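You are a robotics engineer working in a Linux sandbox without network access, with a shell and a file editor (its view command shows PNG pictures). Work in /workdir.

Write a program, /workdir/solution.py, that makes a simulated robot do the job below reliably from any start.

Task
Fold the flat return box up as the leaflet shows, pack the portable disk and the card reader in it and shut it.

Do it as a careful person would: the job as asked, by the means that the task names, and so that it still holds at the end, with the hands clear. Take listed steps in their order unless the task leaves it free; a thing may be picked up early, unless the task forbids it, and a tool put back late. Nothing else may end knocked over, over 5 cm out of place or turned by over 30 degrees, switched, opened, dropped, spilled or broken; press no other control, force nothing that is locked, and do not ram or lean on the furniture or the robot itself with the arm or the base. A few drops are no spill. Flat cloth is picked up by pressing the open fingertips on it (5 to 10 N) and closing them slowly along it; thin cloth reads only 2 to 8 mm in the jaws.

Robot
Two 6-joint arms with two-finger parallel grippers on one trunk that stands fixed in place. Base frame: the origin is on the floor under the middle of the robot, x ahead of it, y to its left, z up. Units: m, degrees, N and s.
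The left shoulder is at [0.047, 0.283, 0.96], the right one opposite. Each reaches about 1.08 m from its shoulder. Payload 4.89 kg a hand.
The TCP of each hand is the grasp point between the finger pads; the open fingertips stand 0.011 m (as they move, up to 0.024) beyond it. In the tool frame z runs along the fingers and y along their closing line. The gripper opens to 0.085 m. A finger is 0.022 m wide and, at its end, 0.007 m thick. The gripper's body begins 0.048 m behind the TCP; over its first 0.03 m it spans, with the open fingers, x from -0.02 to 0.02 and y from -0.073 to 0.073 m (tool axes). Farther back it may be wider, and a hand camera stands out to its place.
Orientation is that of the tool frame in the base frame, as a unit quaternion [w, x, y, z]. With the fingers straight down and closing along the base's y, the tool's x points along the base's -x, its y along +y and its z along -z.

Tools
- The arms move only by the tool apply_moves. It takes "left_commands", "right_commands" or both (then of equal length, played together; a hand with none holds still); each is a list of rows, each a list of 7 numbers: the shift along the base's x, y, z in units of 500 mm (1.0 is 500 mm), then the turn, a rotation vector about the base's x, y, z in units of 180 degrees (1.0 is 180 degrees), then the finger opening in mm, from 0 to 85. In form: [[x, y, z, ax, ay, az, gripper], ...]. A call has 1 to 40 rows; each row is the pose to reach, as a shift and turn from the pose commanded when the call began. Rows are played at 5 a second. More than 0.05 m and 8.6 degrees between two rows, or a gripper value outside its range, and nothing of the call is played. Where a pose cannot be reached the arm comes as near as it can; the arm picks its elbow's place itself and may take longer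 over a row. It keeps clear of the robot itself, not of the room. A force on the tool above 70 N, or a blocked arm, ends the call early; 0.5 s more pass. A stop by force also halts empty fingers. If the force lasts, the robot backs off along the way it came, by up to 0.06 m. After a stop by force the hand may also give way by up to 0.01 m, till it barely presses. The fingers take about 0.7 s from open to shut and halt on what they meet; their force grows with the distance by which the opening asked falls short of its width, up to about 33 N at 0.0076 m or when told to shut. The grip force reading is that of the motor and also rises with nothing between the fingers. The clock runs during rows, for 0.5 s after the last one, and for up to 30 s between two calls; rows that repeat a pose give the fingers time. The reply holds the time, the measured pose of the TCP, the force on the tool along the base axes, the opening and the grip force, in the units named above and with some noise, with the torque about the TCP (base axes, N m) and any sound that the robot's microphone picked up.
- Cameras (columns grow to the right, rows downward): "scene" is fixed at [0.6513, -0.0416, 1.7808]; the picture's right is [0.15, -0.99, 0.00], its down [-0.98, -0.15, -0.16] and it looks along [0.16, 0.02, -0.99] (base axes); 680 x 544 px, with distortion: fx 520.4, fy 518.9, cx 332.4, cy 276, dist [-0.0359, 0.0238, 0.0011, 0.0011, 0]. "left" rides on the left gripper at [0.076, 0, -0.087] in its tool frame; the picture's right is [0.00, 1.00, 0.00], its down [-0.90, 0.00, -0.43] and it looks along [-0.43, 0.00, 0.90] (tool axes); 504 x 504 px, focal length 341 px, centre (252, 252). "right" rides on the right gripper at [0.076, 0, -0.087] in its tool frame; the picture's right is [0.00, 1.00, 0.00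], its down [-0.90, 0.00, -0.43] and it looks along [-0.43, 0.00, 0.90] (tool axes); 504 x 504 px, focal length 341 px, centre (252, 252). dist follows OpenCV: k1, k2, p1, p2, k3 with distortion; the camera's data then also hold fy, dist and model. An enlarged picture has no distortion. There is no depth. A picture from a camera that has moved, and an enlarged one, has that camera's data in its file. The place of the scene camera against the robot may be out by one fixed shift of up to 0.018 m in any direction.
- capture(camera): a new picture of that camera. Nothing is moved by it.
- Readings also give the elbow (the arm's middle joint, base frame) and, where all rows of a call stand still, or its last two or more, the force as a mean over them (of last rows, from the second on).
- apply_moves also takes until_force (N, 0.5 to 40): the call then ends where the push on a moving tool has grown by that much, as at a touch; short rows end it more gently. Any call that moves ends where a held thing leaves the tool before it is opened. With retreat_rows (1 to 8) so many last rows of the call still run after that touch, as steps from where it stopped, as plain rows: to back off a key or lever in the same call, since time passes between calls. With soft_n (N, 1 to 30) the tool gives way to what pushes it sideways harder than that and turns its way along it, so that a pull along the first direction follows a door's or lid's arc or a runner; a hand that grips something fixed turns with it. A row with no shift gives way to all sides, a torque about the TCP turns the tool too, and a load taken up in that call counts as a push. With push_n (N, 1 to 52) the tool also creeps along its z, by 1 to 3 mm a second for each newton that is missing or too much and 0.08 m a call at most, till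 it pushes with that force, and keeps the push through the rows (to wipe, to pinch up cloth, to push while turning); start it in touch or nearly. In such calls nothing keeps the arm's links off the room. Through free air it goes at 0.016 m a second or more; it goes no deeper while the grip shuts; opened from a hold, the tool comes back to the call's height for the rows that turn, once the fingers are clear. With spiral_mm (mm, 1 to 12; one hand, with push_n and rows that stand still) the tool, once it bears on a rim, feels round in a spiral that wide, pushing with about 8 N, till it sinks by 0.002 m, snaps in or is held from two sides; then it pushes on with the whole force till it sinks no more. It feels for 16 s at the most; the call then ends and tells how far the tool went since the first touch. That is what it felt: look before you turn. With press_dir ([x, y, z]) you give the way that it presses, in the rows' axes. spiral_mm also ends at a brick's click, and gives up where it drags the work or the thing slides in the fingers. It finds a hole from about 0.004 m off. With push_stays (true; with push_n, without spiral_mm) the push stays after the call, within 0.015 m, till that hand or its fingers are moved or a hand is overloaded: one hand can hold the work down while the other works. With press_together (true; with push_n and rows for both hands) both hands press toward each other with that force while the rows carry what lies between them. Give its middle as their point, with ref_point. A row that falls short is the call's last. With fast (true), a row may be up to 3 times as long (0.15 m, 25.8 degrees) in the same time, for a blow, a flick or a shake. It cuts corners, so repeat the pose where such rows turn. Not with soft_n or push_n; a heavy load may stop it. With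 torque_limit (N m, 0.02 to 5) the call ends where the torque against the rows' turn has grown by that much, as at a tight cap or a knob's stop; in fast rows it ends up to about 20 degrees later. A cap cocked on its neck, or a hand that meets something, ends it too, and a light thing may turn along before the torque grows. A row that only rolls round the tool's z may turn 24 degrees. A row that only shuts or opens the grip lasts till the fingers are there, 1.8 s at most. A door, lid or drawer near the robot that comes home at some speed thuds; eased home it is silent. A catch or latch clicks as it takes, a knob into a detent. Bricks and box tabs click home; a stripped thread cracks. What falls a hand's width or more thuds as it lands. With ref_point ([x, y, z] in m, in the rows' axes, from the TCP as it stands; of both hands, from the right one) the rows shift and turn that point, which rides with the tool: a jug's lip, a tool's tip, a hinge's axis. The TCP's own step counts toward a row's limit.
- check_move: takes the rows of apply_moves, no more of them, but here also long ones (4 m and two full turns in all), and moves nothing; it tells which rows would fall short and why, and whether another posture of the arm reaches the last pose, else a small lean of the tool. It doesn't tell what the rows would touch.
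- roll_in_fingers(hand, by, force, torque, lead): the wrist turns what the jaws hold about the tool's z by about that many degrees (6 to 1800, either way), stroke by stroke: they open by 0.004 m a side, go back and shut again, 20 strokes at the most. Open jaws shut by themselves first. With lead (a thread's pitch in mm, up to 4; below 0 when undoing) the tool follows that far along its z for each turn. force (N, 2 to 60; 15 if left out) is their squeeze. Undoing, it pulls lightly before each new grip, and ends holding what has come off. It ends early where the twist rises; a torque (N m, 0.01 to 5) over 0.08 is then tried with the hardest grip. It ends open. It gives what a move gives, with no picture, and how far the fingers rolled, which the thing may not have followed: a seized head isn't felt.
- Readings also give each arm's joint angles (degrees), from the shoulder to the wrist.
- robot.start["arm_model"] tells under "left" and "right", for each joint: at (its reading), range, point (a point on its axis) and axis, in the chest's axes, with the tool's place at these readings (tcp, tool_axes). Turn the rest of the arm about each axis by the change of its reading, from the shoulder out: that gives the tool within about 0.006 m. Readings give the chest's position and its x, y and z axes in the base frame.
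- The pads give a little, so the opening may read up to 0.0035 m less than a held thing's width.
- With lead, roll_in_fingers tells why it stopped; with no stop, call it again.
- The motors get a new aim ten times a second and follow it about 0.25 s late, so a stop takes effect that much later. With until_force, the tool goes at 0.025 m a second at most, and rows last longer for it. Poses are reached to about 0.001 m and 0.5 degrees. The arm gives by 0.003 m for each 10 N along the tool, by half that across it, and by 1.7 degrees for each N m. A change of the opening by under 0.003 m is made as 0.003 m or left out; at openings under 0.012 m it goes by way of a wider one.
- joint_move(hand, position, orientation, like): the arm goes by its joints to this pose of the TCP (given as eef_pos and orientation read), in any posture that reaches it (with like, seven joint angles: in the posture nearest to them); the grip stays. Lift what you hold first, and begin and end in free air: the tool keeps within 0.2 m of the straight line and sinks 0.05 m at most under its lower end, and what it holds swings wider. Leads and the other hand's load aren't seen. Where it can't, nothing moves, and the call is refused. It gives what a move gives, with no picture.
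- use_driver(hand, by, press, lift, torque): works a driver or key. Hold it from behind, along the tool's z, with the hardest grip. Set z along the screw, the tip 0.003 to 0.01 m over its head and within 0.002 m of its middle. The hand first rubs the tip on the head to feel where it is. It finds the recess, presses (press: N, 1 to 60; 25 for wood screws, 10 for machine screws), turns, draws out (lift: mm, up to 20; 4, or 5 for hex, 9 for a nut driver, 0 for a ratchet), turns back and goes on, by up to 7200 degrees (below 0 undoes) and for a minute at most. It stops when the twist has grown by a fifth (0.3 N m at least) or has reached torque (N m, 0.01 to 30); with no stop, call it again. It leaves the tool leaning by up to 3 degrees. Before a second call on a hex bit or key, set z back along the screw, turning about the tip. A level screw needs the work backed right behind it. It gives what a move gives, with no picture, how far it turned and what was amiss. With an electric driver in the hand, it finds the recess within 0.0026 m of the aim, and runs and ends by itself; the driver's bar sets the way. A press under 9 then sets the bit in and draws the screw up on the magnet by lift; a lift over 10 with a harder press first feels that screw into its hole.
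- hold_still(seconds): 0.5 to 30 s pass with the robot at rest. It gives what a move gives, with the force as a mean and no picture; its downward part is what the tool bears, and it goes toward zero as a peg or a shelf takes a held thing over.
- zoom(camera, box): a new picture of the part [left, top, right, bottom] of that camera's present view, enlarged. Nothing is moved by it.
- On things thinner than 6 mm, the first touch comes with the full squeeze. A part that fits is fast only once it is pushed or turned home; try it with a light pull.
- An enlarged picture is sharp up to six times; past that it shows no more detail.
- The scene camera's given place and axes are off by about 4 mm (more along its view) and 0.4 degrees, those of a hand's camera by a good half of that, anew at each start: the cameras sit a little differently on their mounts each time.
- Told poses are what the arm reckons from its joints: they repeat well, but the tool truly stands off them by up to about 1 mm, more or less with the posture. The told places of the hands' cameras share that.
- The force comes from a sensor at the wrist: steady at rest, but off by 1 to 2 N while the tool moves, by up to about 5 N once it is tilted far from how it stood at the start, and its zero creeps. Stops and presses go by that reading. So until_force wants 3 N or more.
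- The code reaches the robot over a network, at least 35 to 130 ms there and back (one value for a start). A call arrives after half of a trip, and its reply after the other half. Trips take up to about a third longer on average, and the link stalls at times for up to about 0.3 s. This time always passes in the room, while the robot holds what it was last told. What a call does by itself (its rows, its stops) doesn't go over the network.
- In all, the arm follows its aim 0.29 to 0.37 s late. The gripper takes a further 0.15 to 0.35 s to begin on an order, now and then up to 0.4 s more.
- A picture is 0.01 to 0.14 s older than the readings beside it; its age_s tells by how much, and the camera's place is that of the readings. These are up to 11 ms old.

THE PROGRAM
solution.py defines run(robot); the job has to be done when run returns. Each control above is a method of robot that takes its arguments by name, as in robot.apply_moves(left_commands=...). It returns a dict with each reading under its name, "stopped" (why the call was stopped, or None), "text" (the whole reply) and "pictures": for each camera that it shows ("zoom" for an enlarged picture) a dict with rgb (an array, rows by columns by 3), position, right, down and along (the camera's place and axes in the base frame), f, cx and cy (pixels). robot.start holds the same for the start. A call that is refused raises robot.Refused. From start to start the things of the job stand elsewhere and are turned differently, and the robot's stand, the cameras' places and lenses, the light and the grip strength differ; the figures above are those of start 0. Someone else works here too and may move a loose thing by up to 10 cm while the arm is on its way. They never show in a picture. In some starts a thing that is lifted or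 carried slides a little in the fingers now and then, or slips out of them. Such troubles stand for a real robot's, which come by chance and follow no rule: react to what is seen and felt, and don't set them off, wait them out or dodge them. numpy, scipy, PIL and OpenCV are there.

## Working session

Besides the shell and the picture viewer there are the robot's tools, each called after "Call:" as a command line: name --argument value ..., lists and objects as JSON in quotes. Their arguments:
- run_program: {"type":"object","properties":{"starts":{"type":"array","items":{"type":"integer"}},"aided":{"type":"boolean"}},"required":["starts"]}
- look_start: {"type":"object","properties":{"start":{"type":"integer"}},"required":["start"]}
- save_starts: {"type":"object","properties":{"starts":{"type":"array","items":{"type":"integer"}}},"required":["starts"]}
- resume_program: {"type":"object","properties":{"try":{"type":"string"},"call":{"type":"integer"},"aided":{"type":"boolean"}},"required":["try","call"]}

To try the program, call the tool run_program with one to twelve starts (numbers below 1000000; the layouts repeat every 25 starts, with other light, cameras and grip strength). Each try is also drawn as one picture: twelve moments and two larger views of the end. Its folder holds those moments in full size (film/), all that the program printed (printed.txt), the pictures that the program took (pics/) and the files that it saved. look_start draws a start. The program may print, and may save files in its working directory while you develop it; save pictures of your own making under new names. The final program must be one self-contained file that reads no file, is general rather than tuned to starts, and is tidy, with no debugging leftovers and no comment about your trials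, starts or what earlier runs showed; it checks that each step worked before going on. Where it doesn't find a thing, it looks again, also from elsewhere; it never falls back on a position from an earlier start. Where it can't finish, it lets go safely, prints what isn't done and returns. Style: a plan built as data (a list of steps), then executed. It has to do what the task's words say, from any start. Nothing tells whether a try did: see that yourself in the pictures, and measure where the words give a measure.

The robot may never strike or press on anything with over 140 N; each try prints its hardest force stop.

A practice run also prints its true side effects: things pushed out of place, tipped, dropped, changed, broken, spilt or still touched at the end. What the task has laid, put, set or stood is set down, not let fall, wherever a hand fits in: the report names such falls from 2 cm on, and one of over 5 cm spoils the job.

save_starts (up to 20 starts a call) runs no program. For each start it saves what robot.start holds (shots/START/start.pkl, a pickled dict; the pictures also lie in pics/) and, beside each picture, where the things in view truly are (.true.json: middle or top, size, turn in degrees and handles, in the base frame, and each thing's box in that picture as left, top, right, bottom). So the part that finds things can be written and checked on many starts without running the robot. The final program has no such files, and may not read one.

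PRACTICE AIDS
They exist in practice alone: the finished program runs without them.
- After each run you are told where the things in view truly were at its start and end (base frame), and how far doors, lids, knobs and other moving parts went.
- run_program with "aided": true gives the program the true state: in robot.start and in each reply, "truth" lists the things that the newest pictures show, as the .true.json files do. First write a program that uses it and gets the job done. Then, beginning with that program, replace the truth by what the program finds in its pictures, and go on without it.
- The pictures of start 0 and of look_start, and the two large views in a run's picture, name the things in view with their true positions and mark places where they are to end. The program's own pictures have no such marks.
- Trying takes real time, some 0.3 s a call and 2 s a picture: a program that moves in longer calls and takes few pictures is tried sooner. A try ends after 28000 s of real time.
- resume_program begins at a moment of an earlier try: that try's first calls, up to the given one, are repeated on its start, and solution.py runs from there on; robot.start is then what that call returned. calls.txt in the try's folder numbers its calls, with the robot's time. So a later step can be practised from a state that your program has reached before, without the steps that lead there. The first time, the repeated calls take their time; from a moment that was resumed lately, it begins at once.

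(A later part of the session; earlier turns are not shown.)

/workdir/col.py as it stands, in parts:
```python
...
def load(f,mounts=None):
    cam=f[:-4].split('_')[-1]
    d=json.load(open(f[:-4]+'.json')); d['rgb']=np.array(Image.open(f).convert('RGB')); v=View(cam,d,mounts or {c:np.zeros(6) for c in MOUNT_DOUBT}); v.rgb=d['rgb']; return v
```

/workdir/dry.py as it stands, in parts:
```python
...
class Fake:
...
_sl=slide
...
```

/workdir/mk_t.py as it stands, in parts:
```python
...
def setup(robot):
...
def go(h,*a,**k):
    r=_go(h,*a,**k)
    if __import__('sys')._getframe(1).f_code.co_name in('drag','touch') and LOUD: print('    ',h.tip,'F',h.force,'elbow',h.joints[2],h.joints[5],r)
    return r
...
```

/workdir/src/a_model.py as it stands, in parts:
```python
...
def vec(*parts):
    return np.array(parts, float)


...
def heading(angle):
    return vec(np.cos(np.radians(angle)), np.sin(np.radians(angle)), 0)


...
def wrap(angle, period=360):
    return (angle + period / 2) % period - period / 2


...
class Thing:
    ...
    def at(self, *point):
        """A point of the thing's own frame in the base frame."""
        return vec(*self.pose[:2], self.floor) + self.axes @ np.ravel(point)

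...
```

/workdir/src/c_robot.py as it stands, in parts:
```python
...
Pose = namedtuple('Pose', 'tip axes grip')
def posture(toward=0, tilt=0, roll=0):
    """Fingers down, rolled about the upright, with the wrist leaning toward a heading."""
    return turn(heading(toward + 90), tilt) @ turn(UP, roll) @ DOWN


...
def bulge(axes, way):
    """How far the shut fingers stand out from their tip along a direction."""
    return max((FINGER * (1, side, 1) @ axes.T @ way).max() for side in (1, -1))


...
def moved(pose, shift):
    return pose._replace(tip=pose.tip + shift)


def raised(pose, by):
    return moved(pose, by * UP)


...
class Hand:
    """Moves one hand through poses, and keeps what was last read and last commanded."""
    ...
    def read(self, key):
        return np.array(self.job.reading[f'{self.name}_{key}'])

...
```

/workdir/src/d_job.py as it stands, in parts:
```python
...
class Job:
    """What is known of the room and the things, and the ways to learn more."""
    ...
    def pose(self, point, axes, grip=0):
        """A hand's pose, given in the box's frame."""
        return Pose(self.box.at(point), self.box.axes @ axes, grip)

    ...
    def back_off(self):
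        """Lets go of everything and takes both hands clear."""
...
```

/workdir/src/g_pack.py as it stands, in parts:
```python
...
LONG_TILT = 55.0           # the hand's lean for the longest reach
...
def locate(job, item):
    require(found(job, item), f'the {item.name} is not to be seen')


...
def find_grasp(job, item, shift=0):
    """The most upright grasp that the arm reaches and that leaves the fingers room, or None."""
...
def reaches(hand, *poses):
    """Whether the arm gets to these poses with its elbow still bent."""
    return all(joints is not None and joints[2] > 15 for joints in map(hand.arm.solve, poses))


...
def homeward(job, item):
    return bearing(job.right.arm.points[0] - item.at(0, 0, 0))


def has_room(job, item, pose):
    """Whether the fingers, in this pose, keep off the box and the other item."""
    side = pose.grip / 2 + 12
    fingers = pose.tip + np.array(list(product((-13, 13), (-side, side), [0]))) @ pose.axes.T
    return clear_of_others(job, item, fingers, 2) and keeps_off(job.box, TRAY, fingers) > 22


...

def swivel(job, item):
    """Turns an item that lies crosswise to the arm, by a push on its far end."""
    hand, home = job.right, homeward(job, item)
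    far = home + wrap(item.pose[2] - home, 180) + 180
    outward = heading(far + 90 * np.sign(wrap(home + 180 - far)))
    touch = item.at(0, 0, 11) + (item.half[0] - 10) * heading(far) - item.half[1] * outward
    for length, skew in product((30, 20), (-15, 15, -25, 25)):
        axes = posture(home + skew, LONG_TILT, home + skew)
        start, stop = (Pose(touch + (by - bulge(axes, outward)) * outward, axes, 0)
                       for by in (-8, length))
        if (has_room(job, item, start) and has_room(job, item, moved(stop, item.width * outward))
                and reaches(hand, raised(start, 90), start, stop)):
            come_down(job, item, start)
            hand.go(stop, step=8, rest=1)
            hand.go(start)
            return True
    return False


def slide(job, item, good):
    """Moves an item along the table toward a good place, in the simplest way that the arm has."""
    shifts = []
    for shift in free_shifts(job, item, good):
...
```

```bash
cd /workdir && cat src/a_model.py src/c_robot.py; cat mk_t.py; cat t7.py
```

```text
"""Folds the flat return box, packs the portable disk and the card reader in it, and shuts it.

Lengths are in millimetres and angles in degrees.  The box's own frame has its origin under the
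middle of the base, y toward the lid and z up.  A hand's place is that of its closed fingertips.
"""
from collections import namedtuple
from itertools import product
from operator import itemgetter

import cv2
import numpy as np
from scipy.spatial.transform import Rotation

X, Y, UP = np.eye(3)
first = itemgetter(0)


class Trouble(Exception):
    """A step did not have the effect that it should have had."""


def require(holds, trouble):
    if not holds:
        raise Trouble(trouble)


def vec(*parts):
    return np.array(parts, float)


def turn(axis, angle):
    return cv2.Rodrigues(np.radians(angle) * np.asarray(axis, float))[0]


def turn_of(matrix):
    """The rotation vector of a matrix, in degrees."""
    return np.degrees(Rotation.from_matrix(matrix).as_rotvec())


def heading(angle):
    return vec(np.cos(np.radians(angle)), np.sin(np.radians(angle)), 0)


def slope(angle):
    """A direction in the y-z plane, counted from the y axis upward."""
    return np.roll(heading(angle), 1)


def bearing(way):
    return np.degrees(np.arctan2(way[1], way[0]))


def wrap(angle, period=360):
    return (angle + period / 2) % period - period / 2


def between(start, end, count):
    """So many even steps from start to end, the start left out."""
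    return np.linspace(start, end, count + 1)[1:]


def through(states, count):
    """So many even steps from each of these states to the next."""
    return np.vstack([between(start, end, count) for start, end in zip(states, states[1:])])


# ---------------------------------------------------------------------------------- the things

CARD = 3.0   # thickness of the board
RIM = 56.0   # height of the walls
BEVEL = 2.5  # rounding of the items' edges
Panel = namedtuple('Panel', 'parent hinge out outline')


def band(*rows):
    """The outline that has these half widths at these values of y."""
    return [(x, y) for x, y in rows] + [(-x, y) for x, y in rows[::-1]]


def blank_panels():
    """Each panel as it lies flat: its parent, a point of its crease, the way out, its outline."""
    panels = {
        'base': Panel(None, None, None, band((91.5, -76.5), (91.5, 76.5))),
        'front wall': Panel('base', (0, -76.5), -Y, band((92.5, -76.5), (92.5, -129.7))),
        'ridge': Panel('front wall', (0, -129.7), -Y, band((91, -129.7), (91, -136.3))),
        'inner wall': Panel('ridge', (0, -136.3), -Y, band((89, -136.3), (86, -188.2))),
        'back wall': Panel('base', (0, 76.5), Y, band((92, 76.5), (92, 129.4))),
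        'lid': Panel('back wall', (0, 129.4), Y, band((88, 129.4), (88, 274))),
        'flap': Panel('lid', (0, 272.5), Y, band((82.5, 272.5), (71, 319))),
    }
    side = [(91.5, -74.3), (145, -74.3), (145, 74.3), (91.5, 74.3)]
    ear = [(95, 73.2), (143, 73.2), (143, 114), (133, 133), (95, 133)]
    wing = [(87, 136.5), (97, 139), (106, 144), (115, 154), (124, 168), (132.6, 186),
            (132.6, 250), (87, 266)]
    for sx, name in ((-1, 'left'), (1, 'right')):
        panels[f'{name} side'] = Panel('base', (91.5 * sx, 0), sx * X, np.multiply(side, (sx, 1)))
        panels[f'{name} wing'] = Panel('lid', (87 * sx, 200), sx * X, np.multiply(wing, (sx, 1)))
        for sy, end in ((-1, 'front'), (1, 'back')):
            panels[f'{name} {end} ear'] = Panel(f'{name} side', (120 * sx, 73.2 * sy), sy * Y,
                                                np.multiply(ear, (sx, sy)))
    return panels


class Thing:
    """Convex plates joined by creases, lying at pose = (x, y, yaw) on a floor of some height."""

    def __init__(self, name, colour, panels, thickness):
        self.name, self.colour, self.panels, self.thickness = name, colour, panels, thickness
        self.pose = None
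        self.floor = 0.0
        self.angles = {part: 0.0 for part, panel in panels.items() if panel.parent}
        self.flat = {part: np.array([(x, y, z) for z in (0, thickness) for x, y in panel.outline])
                     for part, panel in panels.items()}

    @property
    def axes(self):
        return turn(UP, self.pose[2])

    def at(self, *point):
        """A point of the thing's own frame in the base frame."""
        return vec(*self.pose[:2], self.floor) + self.axes @ np.ravel(point)

    def local(self, points):
        return (points - self.at(0, 0, 0)) @ self.axes

    def plates(self, pose=None, floor=None, angles=()):
        """The corners of each plate in the base frame, for the present state or a varied one."""
        pose = self.pose if pose is None else pose
        angles = {**self.angles, **dict(angles)}
        frames = {None: (turn(UP, pose[2]), vec(*pose[:2], self.floor if floor is None else floor))}
        for part, panel in self.panels.items():
            axes, origin = frames[panel.parent]
            if angles.get(part):
                hinge = vec(*panel.hinge, CARD / 2)
                bent = axes @ turn((panel.out[1], -panel.out[0], 0), angles[part])
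                axes, origin = bent, origin + (axes - bent) @ hinge
            frames[part] = axes, origin
        return {part: self.flat[part] @ axes.T + origin
                for part, (axes, origin) in frames.items() if part}


class Item(Thing):
    """A block, long in its own x.  Once it is packed, `place` is its foot in the box's frame."""

    def __init__(self, name, colour, length, width, height):
        outline = band((length / 2, -width / 2), (length / 2, width / 2))
        super().__init__(name, colour, {'body': Panel(None, None, None, outline)}, height)
        self.flat['body'][:, 2] = np.clip(self.flat['body'][:, 2], BEVEL, height - BEVEL)
        self.half, self.width, self.place = vec(length, width) / 2, width, None

    def outline(self, shift=0):
        """Points all over the item's foot, in the base frame."""
        points = np.array(list(product(np.linspace(-1, 1, 5), (-1, 0, 1), [0]))) * (*self.half, 0)
        return points @ self.axes.T + self.at(0, 0, 0) + shift


def keeps_off(thing, half, points):
    """How far these points keep from a rectangle round the middle of a thing."""
    return (np.abs(thing.local(points)[..., :2]) - half).max(-1).min()


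# ------------------------------------------------------------------------------------ the hands

TIP = 24.0  # from the TCP to the closed fingertips
DOWN = np.diag([-1.0, 1.0, -1.0])
# Corners of both shut pads and of one finger, from the tip and in the tool's axes.
PAD = vec(*product((-11, 11), (-6.5, 6.5), [0]))
FINGER = vec(*product((-11, 11), (0, 6.5), [0]), (-7, 12, -6), (7, 12, -6))
Pose = namedtuple('Pose', 'tip axes grip')


def posture(toward=0, tilt=0, roll=0):
    """Fingers down, rolled about the upright, with the wrist leaning toward a heading."""
    return turn(heading(toward + 90), tilt) @ turn(UP, roll) @ DOWN


def shortening(grip):
    """How far the fingertips draw back as the jaws open."""
    return 54.6 - 55 * np.sqrt(1 - (grip / 110 - 0.12) ** 2)


def bulge(axes, way):
    """How far the shut fingers stand out from their tip along a direction."""
    return max((FINGER * (1, side, 1) @ axes.T @ way).max() for side in (1, -1))


def touching(point, normal, axes):
    """Where the tip is when the foremost corner of the shut pads lies on this point of a face."""
    corners = PAD @ axes.T
    depths = corners @ normal
    return point - corners[depths < depths.min() + 0.5].mean(0)


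def moved(pose, shift):
    return pose._replace(tip=pose.tip + shift)


def raised(pose, by):
    return moved(pose, by * UP)


class Arm:
    """The chain of an arm's six moving joints, to tell beforehand what it reaches and nears."""

    JOINTS = [0, 1, 3, 4, 5, 6]

    def __init__(self, model, chest):
        self.rest = np.array(model['at'])[self.JOINTS]
        self.limits = np.array(model['range'])[self.JOINTS].T
        self.points = 1000 * (np.array(model['point'])[self.JOINTS] + chest)
        self.spins = np.array(model['axis'])[self.JOINTS]
        self.axes = np.array(model['tool_axes']).T
        self.tip = 1000 * (np.array(model['tcp']) + chest) + TIP * self.axes[:, 2]

    def forward(self, joints):
        axes, shift, points, spins = np.eye(3), np.zeros(3), [], []
        for point, spin, angle in zip(self.points, self.spins, joints - self.rest):
            points.append(axes @ point + shift)
            spins.append(axes @ spin)
            axes = axes @ turn(spin, angle)
            shift = points[-1] - axes @ point
        return axes @ self.tip + shift, axes @ self.axes, np.array(points), np.array(spins)

    def roll_near(self, pose):
        """The roll of a pose, in the turn of the wrist that the joint's range allows."""
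        lean = lean_of(pose.axes)
        roll = bearing((turn(lean, -1) @ pose.axes @ DOWN)[:, 0])
        facing = bearing(pose.tip - 266 * pose.axes[:, 2] - self.points[0])
        return facing + wrap(roll - facing)

    def solve(self, pose, joints=None):
        """The joint angles for a pose, with room to spare at each joint, or None."""
        if np.linalg.norm((pose.tip - 266 * pose.axes[:, 2] - self.points[0])[:2]) > 960:
            return None
        if joints is None:
            joints = self.rest.copy()
            facing = bearing(pose.tip - self.points[0])
            joints[0] += (facing - bearing(self.tip - self.points[0])) * self.spins[0][2]
            joints[5] = (self.roll_near(pose) - facing) * self.spins[5][2]
        for _ in range(30):
            tip, axes, points, spins = self.forward(joints)
            miss = np.r_[pose.tip - tip, 5 * turn_of(pose.axes @ axes.T)]
            if np.linalg.norm(miss) < 0.5:
                return joints
            slopes = np.vstack([np.radians(np.cross(spins, tip - points).T), 5 * spins.T])
            step = slopes.T @ np.linalg.solve(slopes @ slopes.T + 0.01 * np.eye(6), miss)
            joints = np.clip(joints + step * min(1, 25 / np.abs(step).max()),
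                             self.limits[0] + 6, self.limits[1] - 6)
        return None

    def balls(self, joints):
        """Middles and radii of balls that wrap the forearm, the wrist and the hand."""
        tip, axes, points, _ = self.forward(joints)

        def tool(*point):
            return tip + axes @ point

        rods = [(points[2], points[3], 45), (points[3], points[4], 50),
                (points[4], tool(0, 0, -266), 50), (tool(0, 0, -290), tool(0, 0, -130), 44),
                (tool(-45, 0, -120), tool(85, 0, -122), 20),
                (tool(0, -48, -90), tool(0, 48, -90), 20), (tool(0, 0, -12), tool(0, 0, -60), 16)]
        return (np.vstack([np.linspace(a, b, 8) for a, b, _ in rods]),
                np.repeat([radius for _, _, radius in rods], 8))


def lean_of(axes):
    """The turn about a level axis that takes the fingers from straight down to where they point."""
    way = np.cross(-UP, axes[:, 2])
    size = np.linalg.norm(way)
    return way * np.degrees(np.arctan2(size, -axes[2, 2])) / max(size, 1e-9)


def room_between(balls, others):
    (middles, radii), (other_middles, other_radii) = balls, others
    distances = np.linalg.norm(middles[:, None] - other_middles, axis=2)
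    return (distances - radii[:, None] - other_radii).min()


class Hand:
    """Moves one hand through poses, and keeps what was last read and last commanded."""

    def __init__(self, job, name):
        self.job, self.name, self.other = job, name, None
        self.arm = Arm(job.reading['arm_model'][name], np.array(job.reading['chest position']))
        self.aim = Pose(self.tip, self.axes, min(self.gap, 85))
        self.pressing = False
        self.headroom = 0

    def read(self, key):
        return np.array(self.job.reading[f'{self.name}_{key}'])

    @property
    def axes(self):
        return Rotation.from_quat(np.roll(self.read('orientation'), -1)).as_matrix()

    @property
    def tip(self):
        return 1000 * self.read('eef_pos') + TIP * self.axes[:, 2]

    @property
    def gap(self):
        return 1000 * float(self.read('finger_gap'))

    @property
    def holds(self):
        return self.gap > self.aim.grip + 1.5

    @property
    def force(self):
        steady = f'{self.name}_mean force' in self.job.reading
        return self.read('mean force' if steady else 'contact_force')

    @property
    def joints(self):
        return self.read('joint angles')[Arm.JOINTS]

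    def settle(self):
        """Counts the next move from where the hand really is."""
        self.aim = Pose(self.tip, self.axes, self.aim.grip)

    def rows(self, stops, step):
        """Short steps through the stops; the wrist rolls the way that its range allows."""
        rows, last = [], self.aim
        for stop in stops:
            start, end = (np.r_[pose.tip, lean_of(pose.axes), self.arm.roll_near(pose)]
                          for pose in (last, stop))
            change = end - start
            count = max(np.linalg.norm(change[:3]) / step, np.linalg.norm(change[3:]) / 7.5, 1)
            for part in between(start, end, int(np.ceil(count - 1e-6))):
                rows.append(Pose(part[:3], turn(part[3:6], 1) @ posture(roll=part[6]), stop.grip))
            last = stop
        return rows

    def keep_apart(self, rows):
        """Refuses rows that would bring this arm against the other one."""
        others, joints = self.other.arm.balls(self.other.joints), self.joints
        allowed = min(-5, room_between(self.arm.balls(joints), others) - 3)
        for row in rows[::-2][::-1]:
            found = self.arm.solve(row, joints)
            joints = joints if found is None else found
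            require(room_between(self.arm.balls(joints), others) > allowed, 'the arms would meet')

    def go(self, *stops, step=40, rest=0, carrying=False, **options):
        """Moves through the stops and rests for some rows; tells if a touch ended the move."""
        rows = self.rows(stops, step)
        self.keep_apart(rows)
        rows += rows[-1:] * rest
        self.pressing = 'push_stays' in options
        while rows:
            played, rows = rows[:40], rows[40:]
            tcp = self.aim.tip - TIP * self.aim.axes[:, 2]
            commands = [[*((row.tip - TIP * row.axes[:, 2] - tcp) / 500).tolist(),
                         *(turn_of(row.axes @ self.aim.axes.T) / 180).tolist(), float(row.grip)]
                        for row in played]
            stopped = self.job.move(**{f'{self.name}_commands': commands}, **options)
            self.aim = played[-1]
            if stopped or 'push_n' in options:
                self.settle()
            if stopped and 'as much as was asked' in stopped:
                return True
            if stopped:
                # Card that slides off the fingers ends a call too; the rest is then played.
                require('left the tool' in stopped and not carrying, stopped)
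                done = np.argmin([np.linalg.norm(row.tip - self.tip) for row in played])
                rows = (played[done + 1:] or played[-1:]) + rows
        return False

    def set_jaws(self, grip, rest=2):
        self.go(self.aim._replace(grip=grip), rest=rest)

    def ease_off(self, by=45):
        """Ends a press; the hand's aim lies deeper than the hand until it is clear."""
        self.settle()
        if self.pressing:
            self.go(raised(self.aim, by), rest=1)
            self.settle()

    def above(self, pose, height):
        """The pose raised to a height over the table, and drawn in if the arm needs that."""
        pose = raised(pose, max(0, self.job.table + height - pose.tip[2]))
        inward = heading(bearing(self.arm.points[0] - pose.tip))
        nearer = (moved(pose, by * inward) for by in range(0, 80, 10))
        return next((each for each in nearer if self.arm.solve(each) is not None), pose)

    def rise(self, height):
        """Ends any press, and gives the pose above the hand at this height."""
        self.ease_off()
        return self.above(self.aim, height)

    def travel(self, goal, height=110, rest=1):
        """Goes up, across at a height over the table and down to the goal."""
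        height = max(height, self.headroom)
        self.go(self.rise(height), self.above(goal, height), goal, rest=rest)
        require(np.linalg.norm(self.tip - goal.tip) < 8, f'the {self.name} hand fell short')

    def touch(self, depth, force=3, **options):
        """Sinks gently until it bears on something; tells whether it did within that depth."""
        self.settle()
        step = 1.5 if depth < 12 else 3
        return self.go(raised(self.aim, -depth), step=step, until_force=force, **options)

    def press(self, force):
        """Presses down, and keeps pressing while the other hand works."""
        self.go(self.aim, rest=12, push_n=force, push_stays=True, press_dir=[0, 0, -1])
        require(self.force[2] > 0.4 * force, f'the {self.name} hand found nothing to press on')


import glob,pickle,sys
src=''.join(open(f).read() for f in sorted(glob.glob('src/*.py')))
d=pickle.load(open('shots/23/start.pkl','rb'))
src+=f'\nMODEL={d["arm_model"]!r}\n'+'''
np.set_printoptions(precision=1,suppress=True,linewidth=200)
def setup(robot):
    robot.start={**robot.hold_still(seconds=0.5),'arm_model':MODEL}
    job=Job(robot); job.mounts={c:np.zeros(6) for c in MOUNT_DOUBT}
    job.box.floor=740; job.box.pose=vec(743,124,0); job.work_pose=vec(743,122,0); job.corner=vec(600,-299)
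    job.box.angles.update({'left side':89,'right side':89,'front wall':90,'ridge':88,'inner wall':92,'left front ear':90,'right front ear':90,'left back ear':88,'right back ear':88,'back wall':26,'flap':64,'left wing':87,'right wing':87})
    job.loose={'back wall','lid'}; job.left.headroom=230
    for it in job.items.values(): it.floor=740
    for h in (job.left,job.right): h.aim=h.aim._replace(grip=0)
    return job
_go=Hand.go
def go(h,*a,**k):
    r=_go(h,*a,**k)
    if __import__('sys')._getframe(1).f_code.co_name in('drag','touch') and LOUD: print('    ',h.tip,'F',h.force,'elbow',h.joints[2],h.joints[5],r)
    return r
Hand.go=go; LOUD=1
'''+open(sys.argv[1]).read()
open('solution.py','w').write(src)
def run(robot):
    job=setup(robot); it=job.items['card reader']; it.pose=vec(1075,-46,-44); hand=job.right
    for tilt,roll,push in ((55,20,10),(55,60,10),(55,20,25)):
        locate(job,it); print('at',it.pose,tilt,roll,push)
        home=homeward(job,it); axes=posture(home,tilt,home+roll)
        side = np.sign(heading(home) @ it.axes)[:2]
        start=Pose(touching(it.at(*(side*(it.half-20)),17),UP,axes),axes,0)
        hand.travel(raised(start,12),90,rest=3); f0=hand.force
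        hand.touch(19,6)
        hand.go(hand.aim,rest=8,push_n=push,press_dir=[0,0,-1],push_stays=True); print('  pressed',hand.tip,hand.force-f0)
        for k in range(3):
            hand.go(moved(hand.aim,5*heading(home)),step=2,rest=1,push_n=push,press_dir=[0,0,-1],push_stays=True); f=hand.force-f0; print('  ',hand.tip,f,round(float(np.hypot(*f[:2])/f[2]),2))
    locate(job,it); print('at',it.pose)
    job.back_off()
```

```bash
cd /workdir && cat src/d_job.py src/z_plan.py
```

```text
# -------------------------------------------------------------------------------------- the job

USUAL_TABLE = 740.0
FOLDING_Y, PACKING_Y = 225.0, 122.0
LOOK_HEIGHT, OVERVIEW_HEIGHT = 190.0, 330.0
RESTS = {'left': (560, 500), 'right': (560, -260)}
ALL_YAWS, HALF_YAWS = range(-180, 180, 6), range(-90, 90, 5)
# Which hand pins the box, where and how; and where the other hand looks from meanwhile.
Hold = namedtuple('Hold', 'hand spot axes eye height', defaults=[CARD])


class Job:
    """What is known of the room and the things, and the ways to learn more."""

    def __init__(self, robot):
        self.robot, self.reading = robot, robot.start
        self.left, self.right = Hand(self, 'left'), Hand(self, 'right')
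        self.left.other, self.right.other = self.right, self.left
        self.mounts = None
        self.box = Thing('box', 'card', blank_panels(), CARD)
        self.items = {item.name: item for item in (Item('portable disk', 'navy', 96, 52, 16),
                                                   Item('card reader', 'white', 80, 44, 17))}
        self.loose = set()
        self.corner = None
        self.work_pose = None
        self.clicks = 0

    @property
    def table(self):
        return self.box.floor

    def move(self, **arguments):
        """Plays rows and counts the clicks heard; tells why the move was stopped, if it was."""
        self.reading = self.robot.apply_moves(**arguments)
        self.clicks += str(self.reading.get('heard', '')).count('click')
        return self.reading['stopped']

    def view(self, camera):
        return View(camera, self.robot.capture(camera=camera)['pictures'][camera], self.mounts)

    def pose(self, point, axes, grip=0):
        """A hand's pose, given in the box's frame."""
        return Pose(self.box.at(point), self.box.axes @ axes, grip)

    def park(self, hand):
        place = vec(*RESTS[hand.name], self.table + 230)
        if np.linalg.norm(hand.tip - place) > 20:
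            hand.travel(Pose(place, posture(), 0), 230, rest=0)

    def make_way(self, hand):
        """Takes a hand out to its own side of the box."""
        side = 1 if hand is self.left else -1
        place = vec(min(hand.tip[0], 680), np.clip(self.box.pose[1] + 300 * side, -260, 540),
                    self.table + max(LOOK_HEIGHT, hand.headroom))
        if hand.pressing or side * (hand.tip[1] - place[1]) < -10:
            hand.travel(Pose(place, posture(), 0), 150, rest=0)

    def view_from(self, hand, spot, height=LOOK_HEIGHT, roll=0):
        """A picture with the fingers above a spot, or as near to that as the arm gets."""
        shoulder = hand.arm.points[0][:2]
        way = spot[:2] - shoulder
        spot = shoulder + way * min(1, 850 / np.linalg.norm(way))
        place = vec(*spot, self.table + max(height, hand.headroom))
        hand.travel(Pose(place, posture(roll=roll), 0), min(height, 170))
        return self.view(hand.name)

    def view_down(self, spot):
        """A picture by the right hand, which leans so that its camera looks straight down."""
        hand, axes = self.right, posture(-125, 25, -125)
        shoulder = hand.arm.points[0][:2]
        way = spot[:2] + 60 * heading(-125)[:2] - shoulder
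        spot = shoulder + way * min(1, 950 / np.linalg.norm(way))
        place = vec(spot[0], max(spot[1], self.corner[1]), self.table + 150)
        hand.travel(Pose(place, axes, 0), 130)
        return self.view(hand.name)

    def match_box(self, views, reach=10):
        """Fits the box's pose and loose creases to these views; a poor match changes nothing."""
        box = self.box
        before = box.pose, dict(box.angles)
        result = fit(views, box, [part for part in box.panels if not part.endswith('ear')], reach,
                     doubt=(reach, reach, reach / 3), hinges=sorted(self.loose))
        if result.share > 0.65 and (result.doubt < (2, 2, 0.7)).all():
            return True
        box.pose, box.angles = before
        return False

    def view_box(self, hand, eye):
        return [self.view_from(hand, self.box.at(*eye, 0))]

    def look(self, hand, eye):
        """Measures the box from above a point of it; searches for it if it is not there."""
        box = self.box
        for nearer in (1, 0.7, 0.4, 0):
            views = self.view_box(hand, np.multiply(eye, nearer))
            if self.match_box(views):
                return views
            views.append(self.view('scene'))
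            if self.match_box(views):
                return views
            if not self.match_box(views, 20):
                yaws = box.pose[2] + np.arange(-48, 49, 4)
                score, pose = max((search(view, box, yaws) for view in views), key=first)
                if score > 0.45:
                    box.pose = pose
                for hinge in [part for part in box.panels if part in self.loose]:
                    self.measure(views, hinge)
                self.match_box(views, 20)
        raise Trouble('the box is not to be seen')

    def measure(self, views, hinge, low=0, high=130):
        """The range of angles that a crease may have, going by the outline."""
        least, most = fitting_angles(views, self.box, hinge, np.arange(low, high, 2.0))
        self.box.angles[hinge] = np.clip(self.box.angles[hinge], least, most)
        return least, most

    def in_place(self, slack):
        """Whether the box lies where it is to be worked, once such a place has been chosen."""
        if self.work_pose is None:
            return True
        return (np.abs(wrap(self.box.pose - self.work_pose)) < (slack, slack, slack / 4)).all()

    def pin(self, hold):
        """One hand pins the box, then the other measures it; gives that free hand."""
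        hand = getattr(self, hold.hand)
        corner = -(PAD @ hold.axes.T)[:, 2].min()
        place = vec(*hold.spot, hold.height + corner)

        def pinned():
            return hand.pressing and np.linalg.norm(self.box.local(hand.tip) - place) < 9

        for _ in range(2):
            if not pinned():
                self.make_way(hand.other)
                hand.travel(self.pose(place + 63 * UP, hold.axes), 130, rest=0)
                if hand.touch(60, 10):
                    hand.go(hand.rise(110))
                else:
                    hand.press(32)
            self.look(hand.other, hold.eye)
            require(self.in_place(24), 'the box has been moved')
            if pinned():
                return hand.other
        raise Trouble('the box is not where it was seen')

    def back_off(self):
        """Lets go of everything and takes both hands clear."""
        for hand in sorted((self.left, self.right), key=lambda hand: hand.pressing):
            try:
                hand.settle()
                if hand.holds:
                    hand.set_jaws(min(85, hand.gap + 16), rest=4)
                self.park(hand)
            except (Trouble, self.robot.Refused) as trouble:
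                print(f'While backing off: {trouble}.')


# ------------------------------------------------------------------------------------- the plan

Step = namedtuple('Step', 'name action arguments', defaults=[()])
PLAN = [
    Step('find the flat box', survey),
    Step('fold up the near side', raise_side, ['near']),
    Step('bring the box within reach', bring, [FOLDING_Y]),
    Step('fold up the other side', raise_side, ['other']),
    Step('turn the back ears in', fold_ears, ['back']),
    Step('turn the front ears in', fold_ears, ['front']),
    Step('set the sides upright', set_sides_upright),
    Step('clear the work place', clear_work_place),
    Step('crease the inner wall', fold_up, [INNER_WALL]),
    Step('lock the front wall', lock_front),
    Step('bring the lid within reach', bring, [PACKING_Y]),
    Step('crease the flap', fold_up, [FLAP]),
    Step('crease the near wing', fold_up, [NEAR_WING]),
    Step('crease the far wing', fold_up, [FAR_WING]),
    Step('raise the lid', lift_lid),
    Step('pack the portable disk', pack, ['portable disk']),
    Step('make room beside the disk', push_aside, ['portable disk']),
    Step('pack the card reader', pack, ['card reader']),
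    Step('shut the box', shut),
]
TRIES = 4


def run(robot):
    job = Job(robot)
    for done, step in enumerate(PLAN):
        for tried in range(TRIES):
            try:
                if tried and job.work_pose is not None:
                    bring(job, job.work_pose[1])
                step.action(job, *step.arguments)
                break
            except (Trouble, robot.Refused) as trouble:
                print(f'Could not {step.name}: {trouble}.')
                job.back_off()
        else:
            print('Not done:', '; '.join(left.name for left in PLAN[done:]) + '.')
            return
    job.back_off()
    print('Done.')
```

```bash
cd /workdir && cat mc2.py | head -60; cat dry.py | head -60; ls; sed -n 245,282p runs/076_start6023/calls.txt 2>/dev/null | cut -c1-200 | head -5; ls -d */ | head -30
```

```text
import sys; sys.argv=['x']
exec(open('dry.py').read())
d=pickle.load(open('shots/23/start.pkl','rb')); r=Fake(d); job=Job(r); h=job.right
b=h.arm.points[0]; print(h.arm.points, h.arm.limits)
for tilt in (0,25,38,48,56):
  for z in (750,840):
    out=[]
    for flip in (0,180):
        best=0
        for R in range(850,1250,5):
            p=Pose(vec(*(b[:2]+R*heading(15)[:2]),z),posture(195,tilt,195+flip),0)
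            if reaches(h,p): best=R
        out.append(best)
    print(tilt,z,out)
"""kinematic dry run: dry.py starts..."""
import pickle,json,types,sys,glob,time
exec(''.join(open(f).read() for f in sorted(glob.glob('src/*.py'))))
np.set_printoptions(precision=0,suppress=True,linewidth=200)
V='v' in sys.argv; _tc=table_corner
class Fake:
    Refused=type('Refused',(Exception,),{})
    def __init__(s,d):
        s.start=d; s.r={k:v for k,v in d.items() if k!='pictures'}; s.t=0; s.pics=0; s.bad=[]; s.elbow=99
        s.arm={n:Arm(d['arm_model'][n],np.array(d['chest position'])) for n in('left','right')}
    def apply_moves(s,**k):
        n='left' if 'left_commands' in k else 'right'; rows=k[n+'_commands']; r=s.r=dict(s.r)
        p0=1000*np.array(r[n+'_eef_pos']); R0=Rotation.from_quat(np.roll(r[n+'_orientation'],-1)).as_matrix()
        q=np.array(r[n+'_joint angles'],float); last=(p0,R0); assert len(rows)<=40
        for row in rows:
            p=p0+500*np.array(row[:3]); R=turn(180*np.array(row[3:6]),1)@R0
            assert np.linalg.norm(p-last[0])<50 and np.linalg.norm(turn_of(R@last[1].T))<8.6,(np.linalg.norm(p-last[0]),np.linalg.norm(turn_of(R@last[1].T))); last=p,R
            assert 0<=row[6]<=85
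            j=s.arm[n].solve(Pose(p+24*R[:,2],R,0),q[Arm.JOINTS])
            if j is None: s.bad.append((n,(p+24*R[:,2]).round()))
            else: q[Arm.JOINTS]=j; s.elbow=min(s.elbow,j[2])
        s.t+=len(rows)*.2+.7
        r[n+'_eef_pos']=p/1000; r[n+'_orientation']=np.roll(Rotation.from_matrix(R).as_quat(),1); r[n+'_joint angles']=q; r[n+'_finger_gap']=rows[-1][6]/1000
        r['stopped']=None; r[n+'_contact_force']=[0,0,30*('push_n' in k)]; return r
def require(h,t):
    if not h and any(w in t for w in('meet','reach','stands')): print('      !!',t,sys._getframe(1).f_code.co_name,[(sys._getframe(i).f_code.co_name,sys._getframe(i).f_lineno) for i in(4,5)],round(ROOM[0]),*WHERE())
def WHERE():
    f=sys._getframe(2).f_locals
    if 'others' not in f: return ()
    a=f['self'].arm.balls(f['joints']); b=f['others']; D=np.linalg.norm(a[0][:,None]-b[0],axis=2)-a[1][:,None]-b[1]; i,j=np.unravel_index(D.argmin(),D.shape)
    return f['self'].name,job.box.local(f['row'].tip),job.box.local(f['self'].other.tip),divmod(int(i),8),divmod(int(j),8)
def view(job,c): job.robot.pics+=1; return c
Job.view=view; Job.match_box=lambda *a,**k:True; Job.measure=lambda *a,**k:(90,90)
fit=lambda *a,**k:Fit(1,0); table_corner=lambda *a:EDGE
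search=lambda v,t,y:(1,TRUE[t.name].copy())
ROOM=[1e3]; _rb=room_between; _ap=Hand.keep_apart
def ap(h,rows):
    global room_between
    def rb(a,b): r=_rb(a,b); ROOM[0]=min(ROOM[0],r); return r
    room_between=rb; _ap(h,rows); room_between=_rb
Hand.keep_apart=ap
_sj=Hand.set_jaws
def sj(h,g,rest=2):
    _sj(h,g,rest)
    if g==0: h.job.reading[h.name+'_finger_gap']=0.003
Hand.set_jaws=sj
_sl=slide
def slide(job,item,good):
    b=item.pose; _sl(job,item,good); TRUE[item.name]=item.pose; print('      slide',item.name,b,'->',item.pose)
_sd=set_down
def set_down(job,item,g,x):
    if V: print('      grasp',g.tilt,g.flip)
    _sd(job,item,g,x); TRUE[item.name]=vec(*job.box.at(47 if x>0 else x,3,0)[:2],90)
for s in [int(a) for a in sys.argv[1:] if a.isdigit()]:
    d=pickle.load(open(f'shots/{s}/start.pkl','rb')); T={}
    for f in glob.glob(f'shots/{s}/pics/*.true.json'): T.update({t['name']:t for t in json.load(open(f))['things']})
    TRUE={k.replace('flat return ',''):vec(t['centre'][0]*1000,t['centre'][1]*1000,t['yaw']) for k,t in T.items() if k in('flat return box','portable disk','card reader')}
    TRUE.setdefault('card reader',vec(1010,-120,-66))
    EDGE=_tc([View('scene',d['pictures']['scene'],{'scene':np.zeros(6)})],740)
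    r=Fake(d); job=Job(r); print('start',s)
a1.py
a11.py
a2.py
a3.py
a4.py
a5.py
a6.py
a7.py
b4.py
build.py
chk.py
chk_shut.py
cmp.py
cmp2.py
cmp_3022.png
cmp_back.png
cmp_end.png
col.py
dev.py
dry.py
e1.py
geo0.py
gp.py
lg.py
lib0.py
mc.py
mc2.py
mc3.py
mk_t.py
mont.py
ops.py
pics
reach.py
rect.py
rp.py
runs
s1.png
s2.png
sheet.py
shots
solution.py
solution_062.py
solution_069.py
solution_071.py
src
src_046
src_053
src_056
src_058
src_062
src_069
src_071
src_pre
start0
t1.py
t2.py
t3.py
t4.py
t5.py
t6.py
t7.py
tab.py
tab2.py
tidy1.py
tk.py
top.py
top_.py
tr.py
tv.py
tv2.py
v
x1.py
x2.py
x3.py
x4.py
x5.py
245 627.5 s apply_moves
246 630.8 s apply_moves
247 630.8 s capture
248 633.6 s apply_moves
249 638.5 s apply_moves
pics/
runs/
shots/
src/
src_046/
src_053/
src_056/
src_058/
src_062/
src_069/
src_071/
src_pre/
start0/
v/
```

```bash
cd /workdir && cat > mc4.py <<'EOF'
import sys; ARGS=sys.argv[1:]; sys.argv=['x']
exec(open('dry.py').read())
d=pickle.load(open('shots/23/start.pkl','rb'))
def mk():
    r=Fake(d); job=Job(r)
    job.box.floor=740; job.box.pose=vec(743,124,0); job.work_pose=vec(743,122,0); job.corner=vec(600,-299)
    for it in job.items.values(): it.floor=740
    return job
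USED=[]
come_down=lambda job,item,pose: USED.append(sys._getframe(1).f_code.co_name)
Hand.go=lambda *a,**k: False
Hand.set_jaws=lambda *a,**k: None
job=mk(); b=job.right.arm.points[0]
name=ARGS[0]; it=job.items[name]; brg=float(ARGS[1])
print('     '+' '.join(f'{t:4d}' for t in range(-90,90,15)))
for R in range(1000,1111,15):
    out=[]
    for th in range(-90,90,15):
        it.pose=vec(*(b[:2]+R*heading(brg)[:2]),brg+th); USED.clear()
        if find_grasp(job,it): out.append('   G'); continue
        try:
            _sl(job,it,lambda shift:(find_grasp(job,it,shift) and find_grasp(job,it,0.75*shift)))
            out.append(USED[0][:4].rjust(4))
        except Trouble: out.append('   -')
    print(R,' '.join(out),flush=True)
EOF
(timeout 550 python3 mc4.py "card reader" 19 > m1.txt & timeout 550 python3 mc4.py "portable disk" 19 > m2.txt & wait); cat m1.txt m2.txt; nproc
```

```text
      -90  -75  -60  -45  -30  -15    0   15   30   45   60   75
1000 push push push    G    G    G    G    G    G    G push push
1015 swiv push push drag    G drag    G    G    G drag drag drag
1030 swiv drag drag drag    G drag drag    G    G drag drag drag
1045 swiv drag drag drag drag drag drag    G drag drag drag drag
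1060 swiv swiv drag drag drag drag drag drag drag drag drag swiv
      -90  -75  -60  -45  -30  -15    0   15   30   45   60   75
1000 push push push    G    G    G    G    G    G    G push push
1015 swiv push push drag    G drag    G    G    G drag drag drag
1030 swiv drag drag drag drag drag drag    G    G drag drag drag
1045 swiv drag drag drag drag drag drag    G drag drag drag drag
1060 swiv swiv drag drag drag drag drag drag drag drag drag swiv
2Traceback (most recent call last):
  File "/workdir/mc4.py", line 23, in <module>
    out.append(USED[0][:4].rjust(4))
               ~~~~^^^
IndexError: list index out of range
Traceback (most recent call last):
  File "/workdir/mc4.py", line 23, in <module>
    out.append(USED[0][:4].rjust(4))
               ~~~~^^^
IndexError: list index out of range
```

```bash
cd /workdir && python3 - <<'EOF'
s=open('src/g_pack.py').read()
a=s.index('def swivel'); b=s.index('def slide')
new='''def swivel(job, item):
    """Turns an item that lies crosswise to the arm, by a slanting push on one of its ends."""
    hand, home = job.right, homeward(job, item)
    near = home + wrap(item.pose[2] - home, 180)
    for end, tilt, skew in product((near, near + 180), (48, LONG_TILT), (15, -15, 25, -25)):
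        inward = np.sign(wrap(home - end))
        out, way = heading(end), heading(end + 145 * inward)
        touch = (item.at(0, 0, 11) + item.half[0] * out
                 + (item.half[1] - 14) * heading(end + 90 * inward))
        axes = posture(home + skew, tilt, home + skew)
        start = Pose(touch + (bulge(axes, -out) + 7) * out, axes, 0)
        stop = moved(start, 45 * way - 7 * out)
        if (has_room(job, item, start) and has_room(job, item, moved(stop, -item.width * out))
                and reaches(hand, raised(start, 90), start, stop)):
            come_down(job, item, start)
            hand.go(moved(start, -7 * out), stop, step=6, rest=1)
            hand.go(moved(stop, 8 * out))
            return True
    return False


'''
open('src/g_pack.py','w').write(s[:a]+new+s[b:])
EOF
sed -i 's/out.append(USED\[0\]\[:4\].rjust(4))/out.append((USED+["-"])[0][:4].rjust(4))/' mc4.py
sed -i 's/range(1000,1111,15)/range(1045,1111,15)/' mc4.py
cat > t8.py <<'EOF'
def run(robot):
    job=setup(robot); it=job.items['card reader']; it.pose=vec(1052,-68,-69); hand=job.right
    locate(job,it); print('at',it.pose, np.linalg.norm((it.at(0,0,0)-hand.arm.points[0])[:2]))
    print(swivel(job,it), hand.force)
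    locate(job,it); print('at',it.pose, np.linalg.norm((it.at(0,0,0)-hand.arm.points[0])[:2]))
    good=lambda shift: (find_grasp(job, it, shift) and find_grasp(job, it, 0.75 * shift))
    for _ in range(3):
        if find_grasp(job,it): break
        slide(job,it,good)
        locate(job,it); print('at',it.pose, np.linalg.norm((it.at(0,0,0)-hand.arm.points[0])[:2]))
    job.back_off()
EOF
sed -i "s/in('drag','touch')/in('drag','swivel','push')/" mk_t.py; python3 mk_t.py t8.py
(timeout 550 python3 mc4.py "card reader" 19 > m1.txt & timeout 550 python3 mc4.py "portable disk" 10 > m2.txt & wait); cat m1.txt m2.txt
```

```text
      -90  -75  -60  -45  -30  -15    0   15   30   45   60   75
1045 swiv drag drag drag drag drag drag    G drag drag drag drag
1060 swiv swiv drag drag drag drag drag drag drag drag drag swiv
1075 swiv swiv swiv drag drag drag drag drag drag drag drag swiv
1090    - swiv swiv swiv drag drag drag drag drag drag swiv swiv
      -90  -75  -60  -45  -30  -15    0   15   30   45   60   75
1045 swiv drag drag drag drag drag drag    G drag drag drag drag
1060 swiv swiv drag drag drag drag drag drag drag drag drag swiv
1075 swiv swiv swiv drag drag drag drag drag drag drag drag swiv
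1090    - swiv swiv swiv drag drag drag drag drag drag swiv swiv
1105    -    - swiv swiv drag drag drag drag drag swiv swiv    -
```

Call:
resume_program --try "076_start6023" --call 252

```text
start 6023: the program ran to its end; ended at 725 s after 26 calls; force stops 0; side effects: none; picture: runs/079_start6023/film.png
truly, at the start (base frame, m): flat return box middle [0.78, 0.157, 0.741], turned 17.0 degrees; portable disk middle [0.759, -0.179, 0.748], turned -176.0 degrees; flat return box inside top [0.779, 0.159, 0.743], turned 17.0 degrees; card reader middle [1.009, -0.125, 0.748], turned -66.0 degrees; flat return box left lid wing middle [0.616, 0.32, 0.741], turned to 0.0 degrees (shut 90.0, open 0.0); flat return box left back ear middle [0.636, 0.22, 0.741], turned to 0.0 degrees (shut 90.0, open 0.0); flat return box lid middle [0.72, 0.349, 0.741], turned to 0.0 degrees (shut 90.0, open 0.0); flat return box lid flap middle [0.692, 0.438, 0.741], turned to 0.0 degrees (shut 90.0, open 0.0); flat return box back wall middle [0.749, 0.256, 0.741], turned to -0.0 degrees (shut 90.0, open 0.0); flat return box left side middle [0.667, 0.122, 0.741], turned to 0.0 degrees (shut 90.0, open 0.0); flat return box right lid wing middle [0.821, 0.384, 0.741], turned to 0.0 degrees (shut 90.0, open 0.0)
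truly, at the end (base frame, m): flat return box middle [0.743, 0.124, 0.741], turned 0.0 degrees; portable disk middle [0.791, 0.129, 0.751], turned 96.0 degrees; flat return box inside top [0.743, 0.126, 0.743], turned 0.0 degrees; card reader middle [1.003, -0.209, 0.748], turned -29.0 degrees; flat return box lid flap middle [0.741, 0.377, 0.85], turned to 63.6 degrees (shut 90.0, open 0.0); flat return box left lid wing middle [0.654, 0.306, 0.816], turned to 86.7 degrees (shut 90.0, open 0.0); flat return box lid middle [0.742, 0.313, 0.797], turned to -0.1 degrees (shut 90.0, open 0.0); flat return box right lid wing middle [0.83, 0.307, 0.816], turned to 87.0 degrees (shut 90.0, open 0.0); flat return box left back ear middle [0.68, 0.198, 0.768], turned to 88.1 degrees (shut 90.0, open 0.0); flat return box left front ear middle [0.681, 0.05, 0.768], turned to 89.6 degrees (shut 90.0, open 0.0); spindle platter middle [0.778, 0.73, 0.745], turned -90.0 degrees; flat return box back wall middle [0.742, 0.225, 0.753], turned to 26.2 degrees (shut 90.0, open 0.0); flat return box wall top middle [0.743, 0.051, 0.795], turned to 87.6 degrees (shut 90.0, open 0.0); flat return box front wall middle [0.743, 0.047, 0.768], turned to 89.5 degrees (shut 90.0, open 0.0); flat return box inner wall middle [0.743, 0.054, 0.769], turned to 91.7 degrees (shut 90.0, open 0.0); flat return box left side middle [0.651, 0.124, 0.768], turned to 89.8 degrees (shut 90.0, open 0.0)
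truly, parts that move: flat return box left lid wing turns from 90 (shut) to 0 (open) degrees: 0 at the start, 0 to 165.7 on the way, 86.7 at the end; flat return box left back ear turns from 90 (shut) to 0 (open) degrees: 0 at the start, -78.8 to 88.3 on the way, 88.1 at the end; flat return box lid turns from 90 (shut) to 0 (open) degrees: 0 at the start, -0.2 to 1.6 on the way, -0.1 at the end; flat return box lid flap turns from 90 (shut) to 0 (open) degrees: 0 at the start, 0 to 129.7 on the way, 63.6 at the end; flat return box back wall turns from 90 (shut) to 0 (open) degrees: -0 at the start, -1.2 to 35.8 on the way, 26.2 at the end; flat return box left side turns from 90 (shut) to 0 (open) degrees: 0 at the start, 0 to 161.8 on the way, 89.8 at the end; flat return box right lid wing turns from 90 (shut) to 0 (open) degrees: 0 at the start, 0 to 166.4 on the way, 87 at the end; flat return box right back ear turns from 90 (shut) to 0 (open) degrees: 0 at the start, -77.7 to 88.6 on the way, 88.4 at the end
at [1052.1  -67.9  -68.9] 1052.6678400236362
     [1014.8  -65.1  751.1] F [-0.7 -1.2  0.3] elbow 45.7 161.3 False
     [1011.5  -57.   750.8] F [-0.5 -2.5  0.5] elbow 45.9 161.8 False
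True [-0.5 -2.5  0.5]
at [1063.5  -86.8  -56.3] 1057.4157179277904
     [1027.4  -93.7  750.8] F [-0.8 -1.3 -0.1] elbow 44.6 160.8 False
     [1023.2  -87.5  750.8] F [-0.4 -2.  -0.4] elbow 45.3 161.2 False
at [1079.5 -107.2  -39.4] 1066.417618316969
     [ 982.2 -194.3  751. ] F [0.5 0.7 3.6] elbow 63.6 -169.1 False
at [1002.3 -211.8  -29.4] 965.078110798523
```

```bash
cd /workdir && sed -i 's/heading(end + 145 \* inward)/heading(end + 152 * inward)/; s/(item.half\[1\] - 14) \* heading(end + 90 \* inward)/(item.half[1] - 10) * heading(end + 90 * inward)/; s/stop = moved(start, 45 \* way - 7 \* out)/stop = moved(start, 55 * way - 7 * out)/' src/g_pack.py && python3 mk_t.py t8.py
```

```text
(no output)
```

Call:
resume_program --try "076_start6023" --call 252

```text
start 6023: the program ran to its end; ended at 730 s after 26 calls; force stops 0; side effects: none; picture: runs/080_start6023/film.png
truly, at the start (base frame, m): flat return box middle [0.78, 0.157, 0.741], turned 17.0 degrees; portable disk middle [0.759, -0.179, 0.748], turned -176.0 degrees; flat return box inside top [0.779, 0.159, 0.743], turned 17.0 degrees; card reader middle [1.009, -0.125, 0.748], turned -66.0 degrees; flat return box left lid wing middle [0.616, 0.32, 0.741], turned to 0.0 degrees (shut 90.0, open 0.0); flat return box left back ear middle [0.636, 0.22, 0.741], turned to 0.0 degrees (shut 90.0, open 0.0); flat return box lid middle [0.72, 0.349, 0.741], turned to 0.0 degrees (shut 90.0, open 0.0); flat return box lid flap middle [0.692, 0.438, 0.741], turned to 0.0 degrees (shut 90.0, open 0.0); flat return box back wall middle [0.749, 0.256, 0.741], turned to -0.0 degrees (shut 90.0, open 0.0); flat return box left side middle [0.667, 0.122, 0.741], turned to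 0.0 degrees (shut 90.0, open 0.0); flat return box right lid wing middle [0.821, 0.384, 0.741], turned to 0.0 degrees (shut 90.0, open 0.0)
truly, at the end (base frame, m): flat return box middle [0.743, 0.124, 0.741], turned 0.0 degrees; portable disk middle [0.791, 0.129, 0.751], turned 96.0 degrees; flat return box inside top [0.743, 0.126, 0.743], turned 0.0 degrees; card reader middle [0.972, -0.147, 0.748], turned -26.0 degrees; flat return box lid flap middle [0.741, 0.377, 0.85], turned to 63.6 degrees (shut 90.0, open 0.0); flat return box left lid wing middle [0.654, 0.306, 0.816], turned to 86.7 degrees (shut 90.0, open 0.0); flat return box lid middle [0.742, 0.313, 0.797], turned to -0.1 degrees (shut 90.0, open 0.0); flat return box right lid wing middle [0.83, 0.307, 0.816], turned to 87.0 degrees (shut 90.0, open 0.0); flat return box left back ear middle [0.68, 0.198, 0.768], turned to 88.1 degrees (shut 90.0, open 0.0); spindle platter middle [0.778, 0.73, 0.745], turned -90.0 degrees; flat return box back wall middle [0.742, 0.225, 0.753], turned to 26.2 degrees (shut 90.0, open 0.0); flat return box wall top middle [0.743, 0.051, 0.795], turned to 87.6 degrees (shut 90.0, open 0.0); flat return box front wall middle [0.743, 0.047, 0.768], turned to 89.5 degrees (shut 90.0, open 0.0); flat return box inner wall middle [0.743, 0.054, 0.769], turned to 91.7 degrees (shut 90.0, open 0.0); flat return box left side middle [0.651, 0.124, 0.768], turned to 89.8 degrees (shut 90.0, open 0.0); flat return box right back ear middle [0.805, 0.199, 0.768], turned to 88.4 degrees (shut 90.0, open 0.0)
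truly, parts that move: flat return box left lid wing turns from 90 (shut) to 0 (open) degrees: 0 at the start, 0 to 86.7 on the way, 86.7 at the end; flat return box left back ear turns from 90 (shut) to 0 (open) degrees: 0 at the start, 0 to 88.1 on the way, 88.1 at the end; flat return box lid turns from 90 (shut) to 0 (open) degrees: 0 at the start, -0.1 to 0 on the way, -0.1 at the end; flat return box lid flap turns from 90 (shut) to 0 (open) degrees: 0 at the start, 0 to 63.6 on the way, 63.6 at the end; flat return box back wall turns from 90 (shut) to 0 (open) degrees: -0 at the start, -0 to 26.2 on the way, 26.2 at the end; flat return box left side turns from 90 (shut) to 0 (open) degrees: 0 at the start, 0 to 89.8 on the way, 89.8 at the end; flat return box right lid wing turns from 90 (shut) to 0 (open) degrees: 0 at the start, 0 to 87 on the way, 87 at the end; flat return box wall top turns from 90 (shut) to 0 (open) degrees: 87.6 at the start, 87.6 to 87.6 on the way, 87.6 at the end
at [1052.2  -68.1  -68.9] 1052.7606093229442
     [1015.6  -77.   750.7] F [-1.2 -1.9  0. ] elbow 46.6 160.7 False
     [1012.5  -69.7  750.9] F [-0.9 -1.9  0.4] elbow 46.8 161.1 False
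True [-0.9 -1.9  0.4]
at [1064.7  -86.6  -58. ] 1058.5396452019193
     [1030.5 -103.4  751. ] F [-0.8 -1.3 -0.2] elbow 44.5 160.3 False
     [1026.7  -96.6  751.2] F [-0.6 -1.3  0.3] elbow 45.2 160.7 False
at [1079.9 -104.   -45.3] 1067.7256193980822
     [ 948.7 -133.6  751.9] F [ 2.1 -0.1  5.4] elbow 67.5 -168.9 False
at [ 971.2 -150.1  -25.8] 950.3264638757337
```

```bash
cd /workdir && sed -i 's/heading(end + 152 \* inward)/heading(end + 150 * inward)/; s/(item.half\[1\] - 10) \* heading(end + 90 \* inward)/(item.half[1] - 24) * heading(end + 90 * inward)/; s/stop = moved(start, 55 \* way - 7 \* out)/stop = moved(start, 60 * way - 7 * out)/' src/g_pack.py && python3 mk_t.py t8.py
```

```text
(no output)
```

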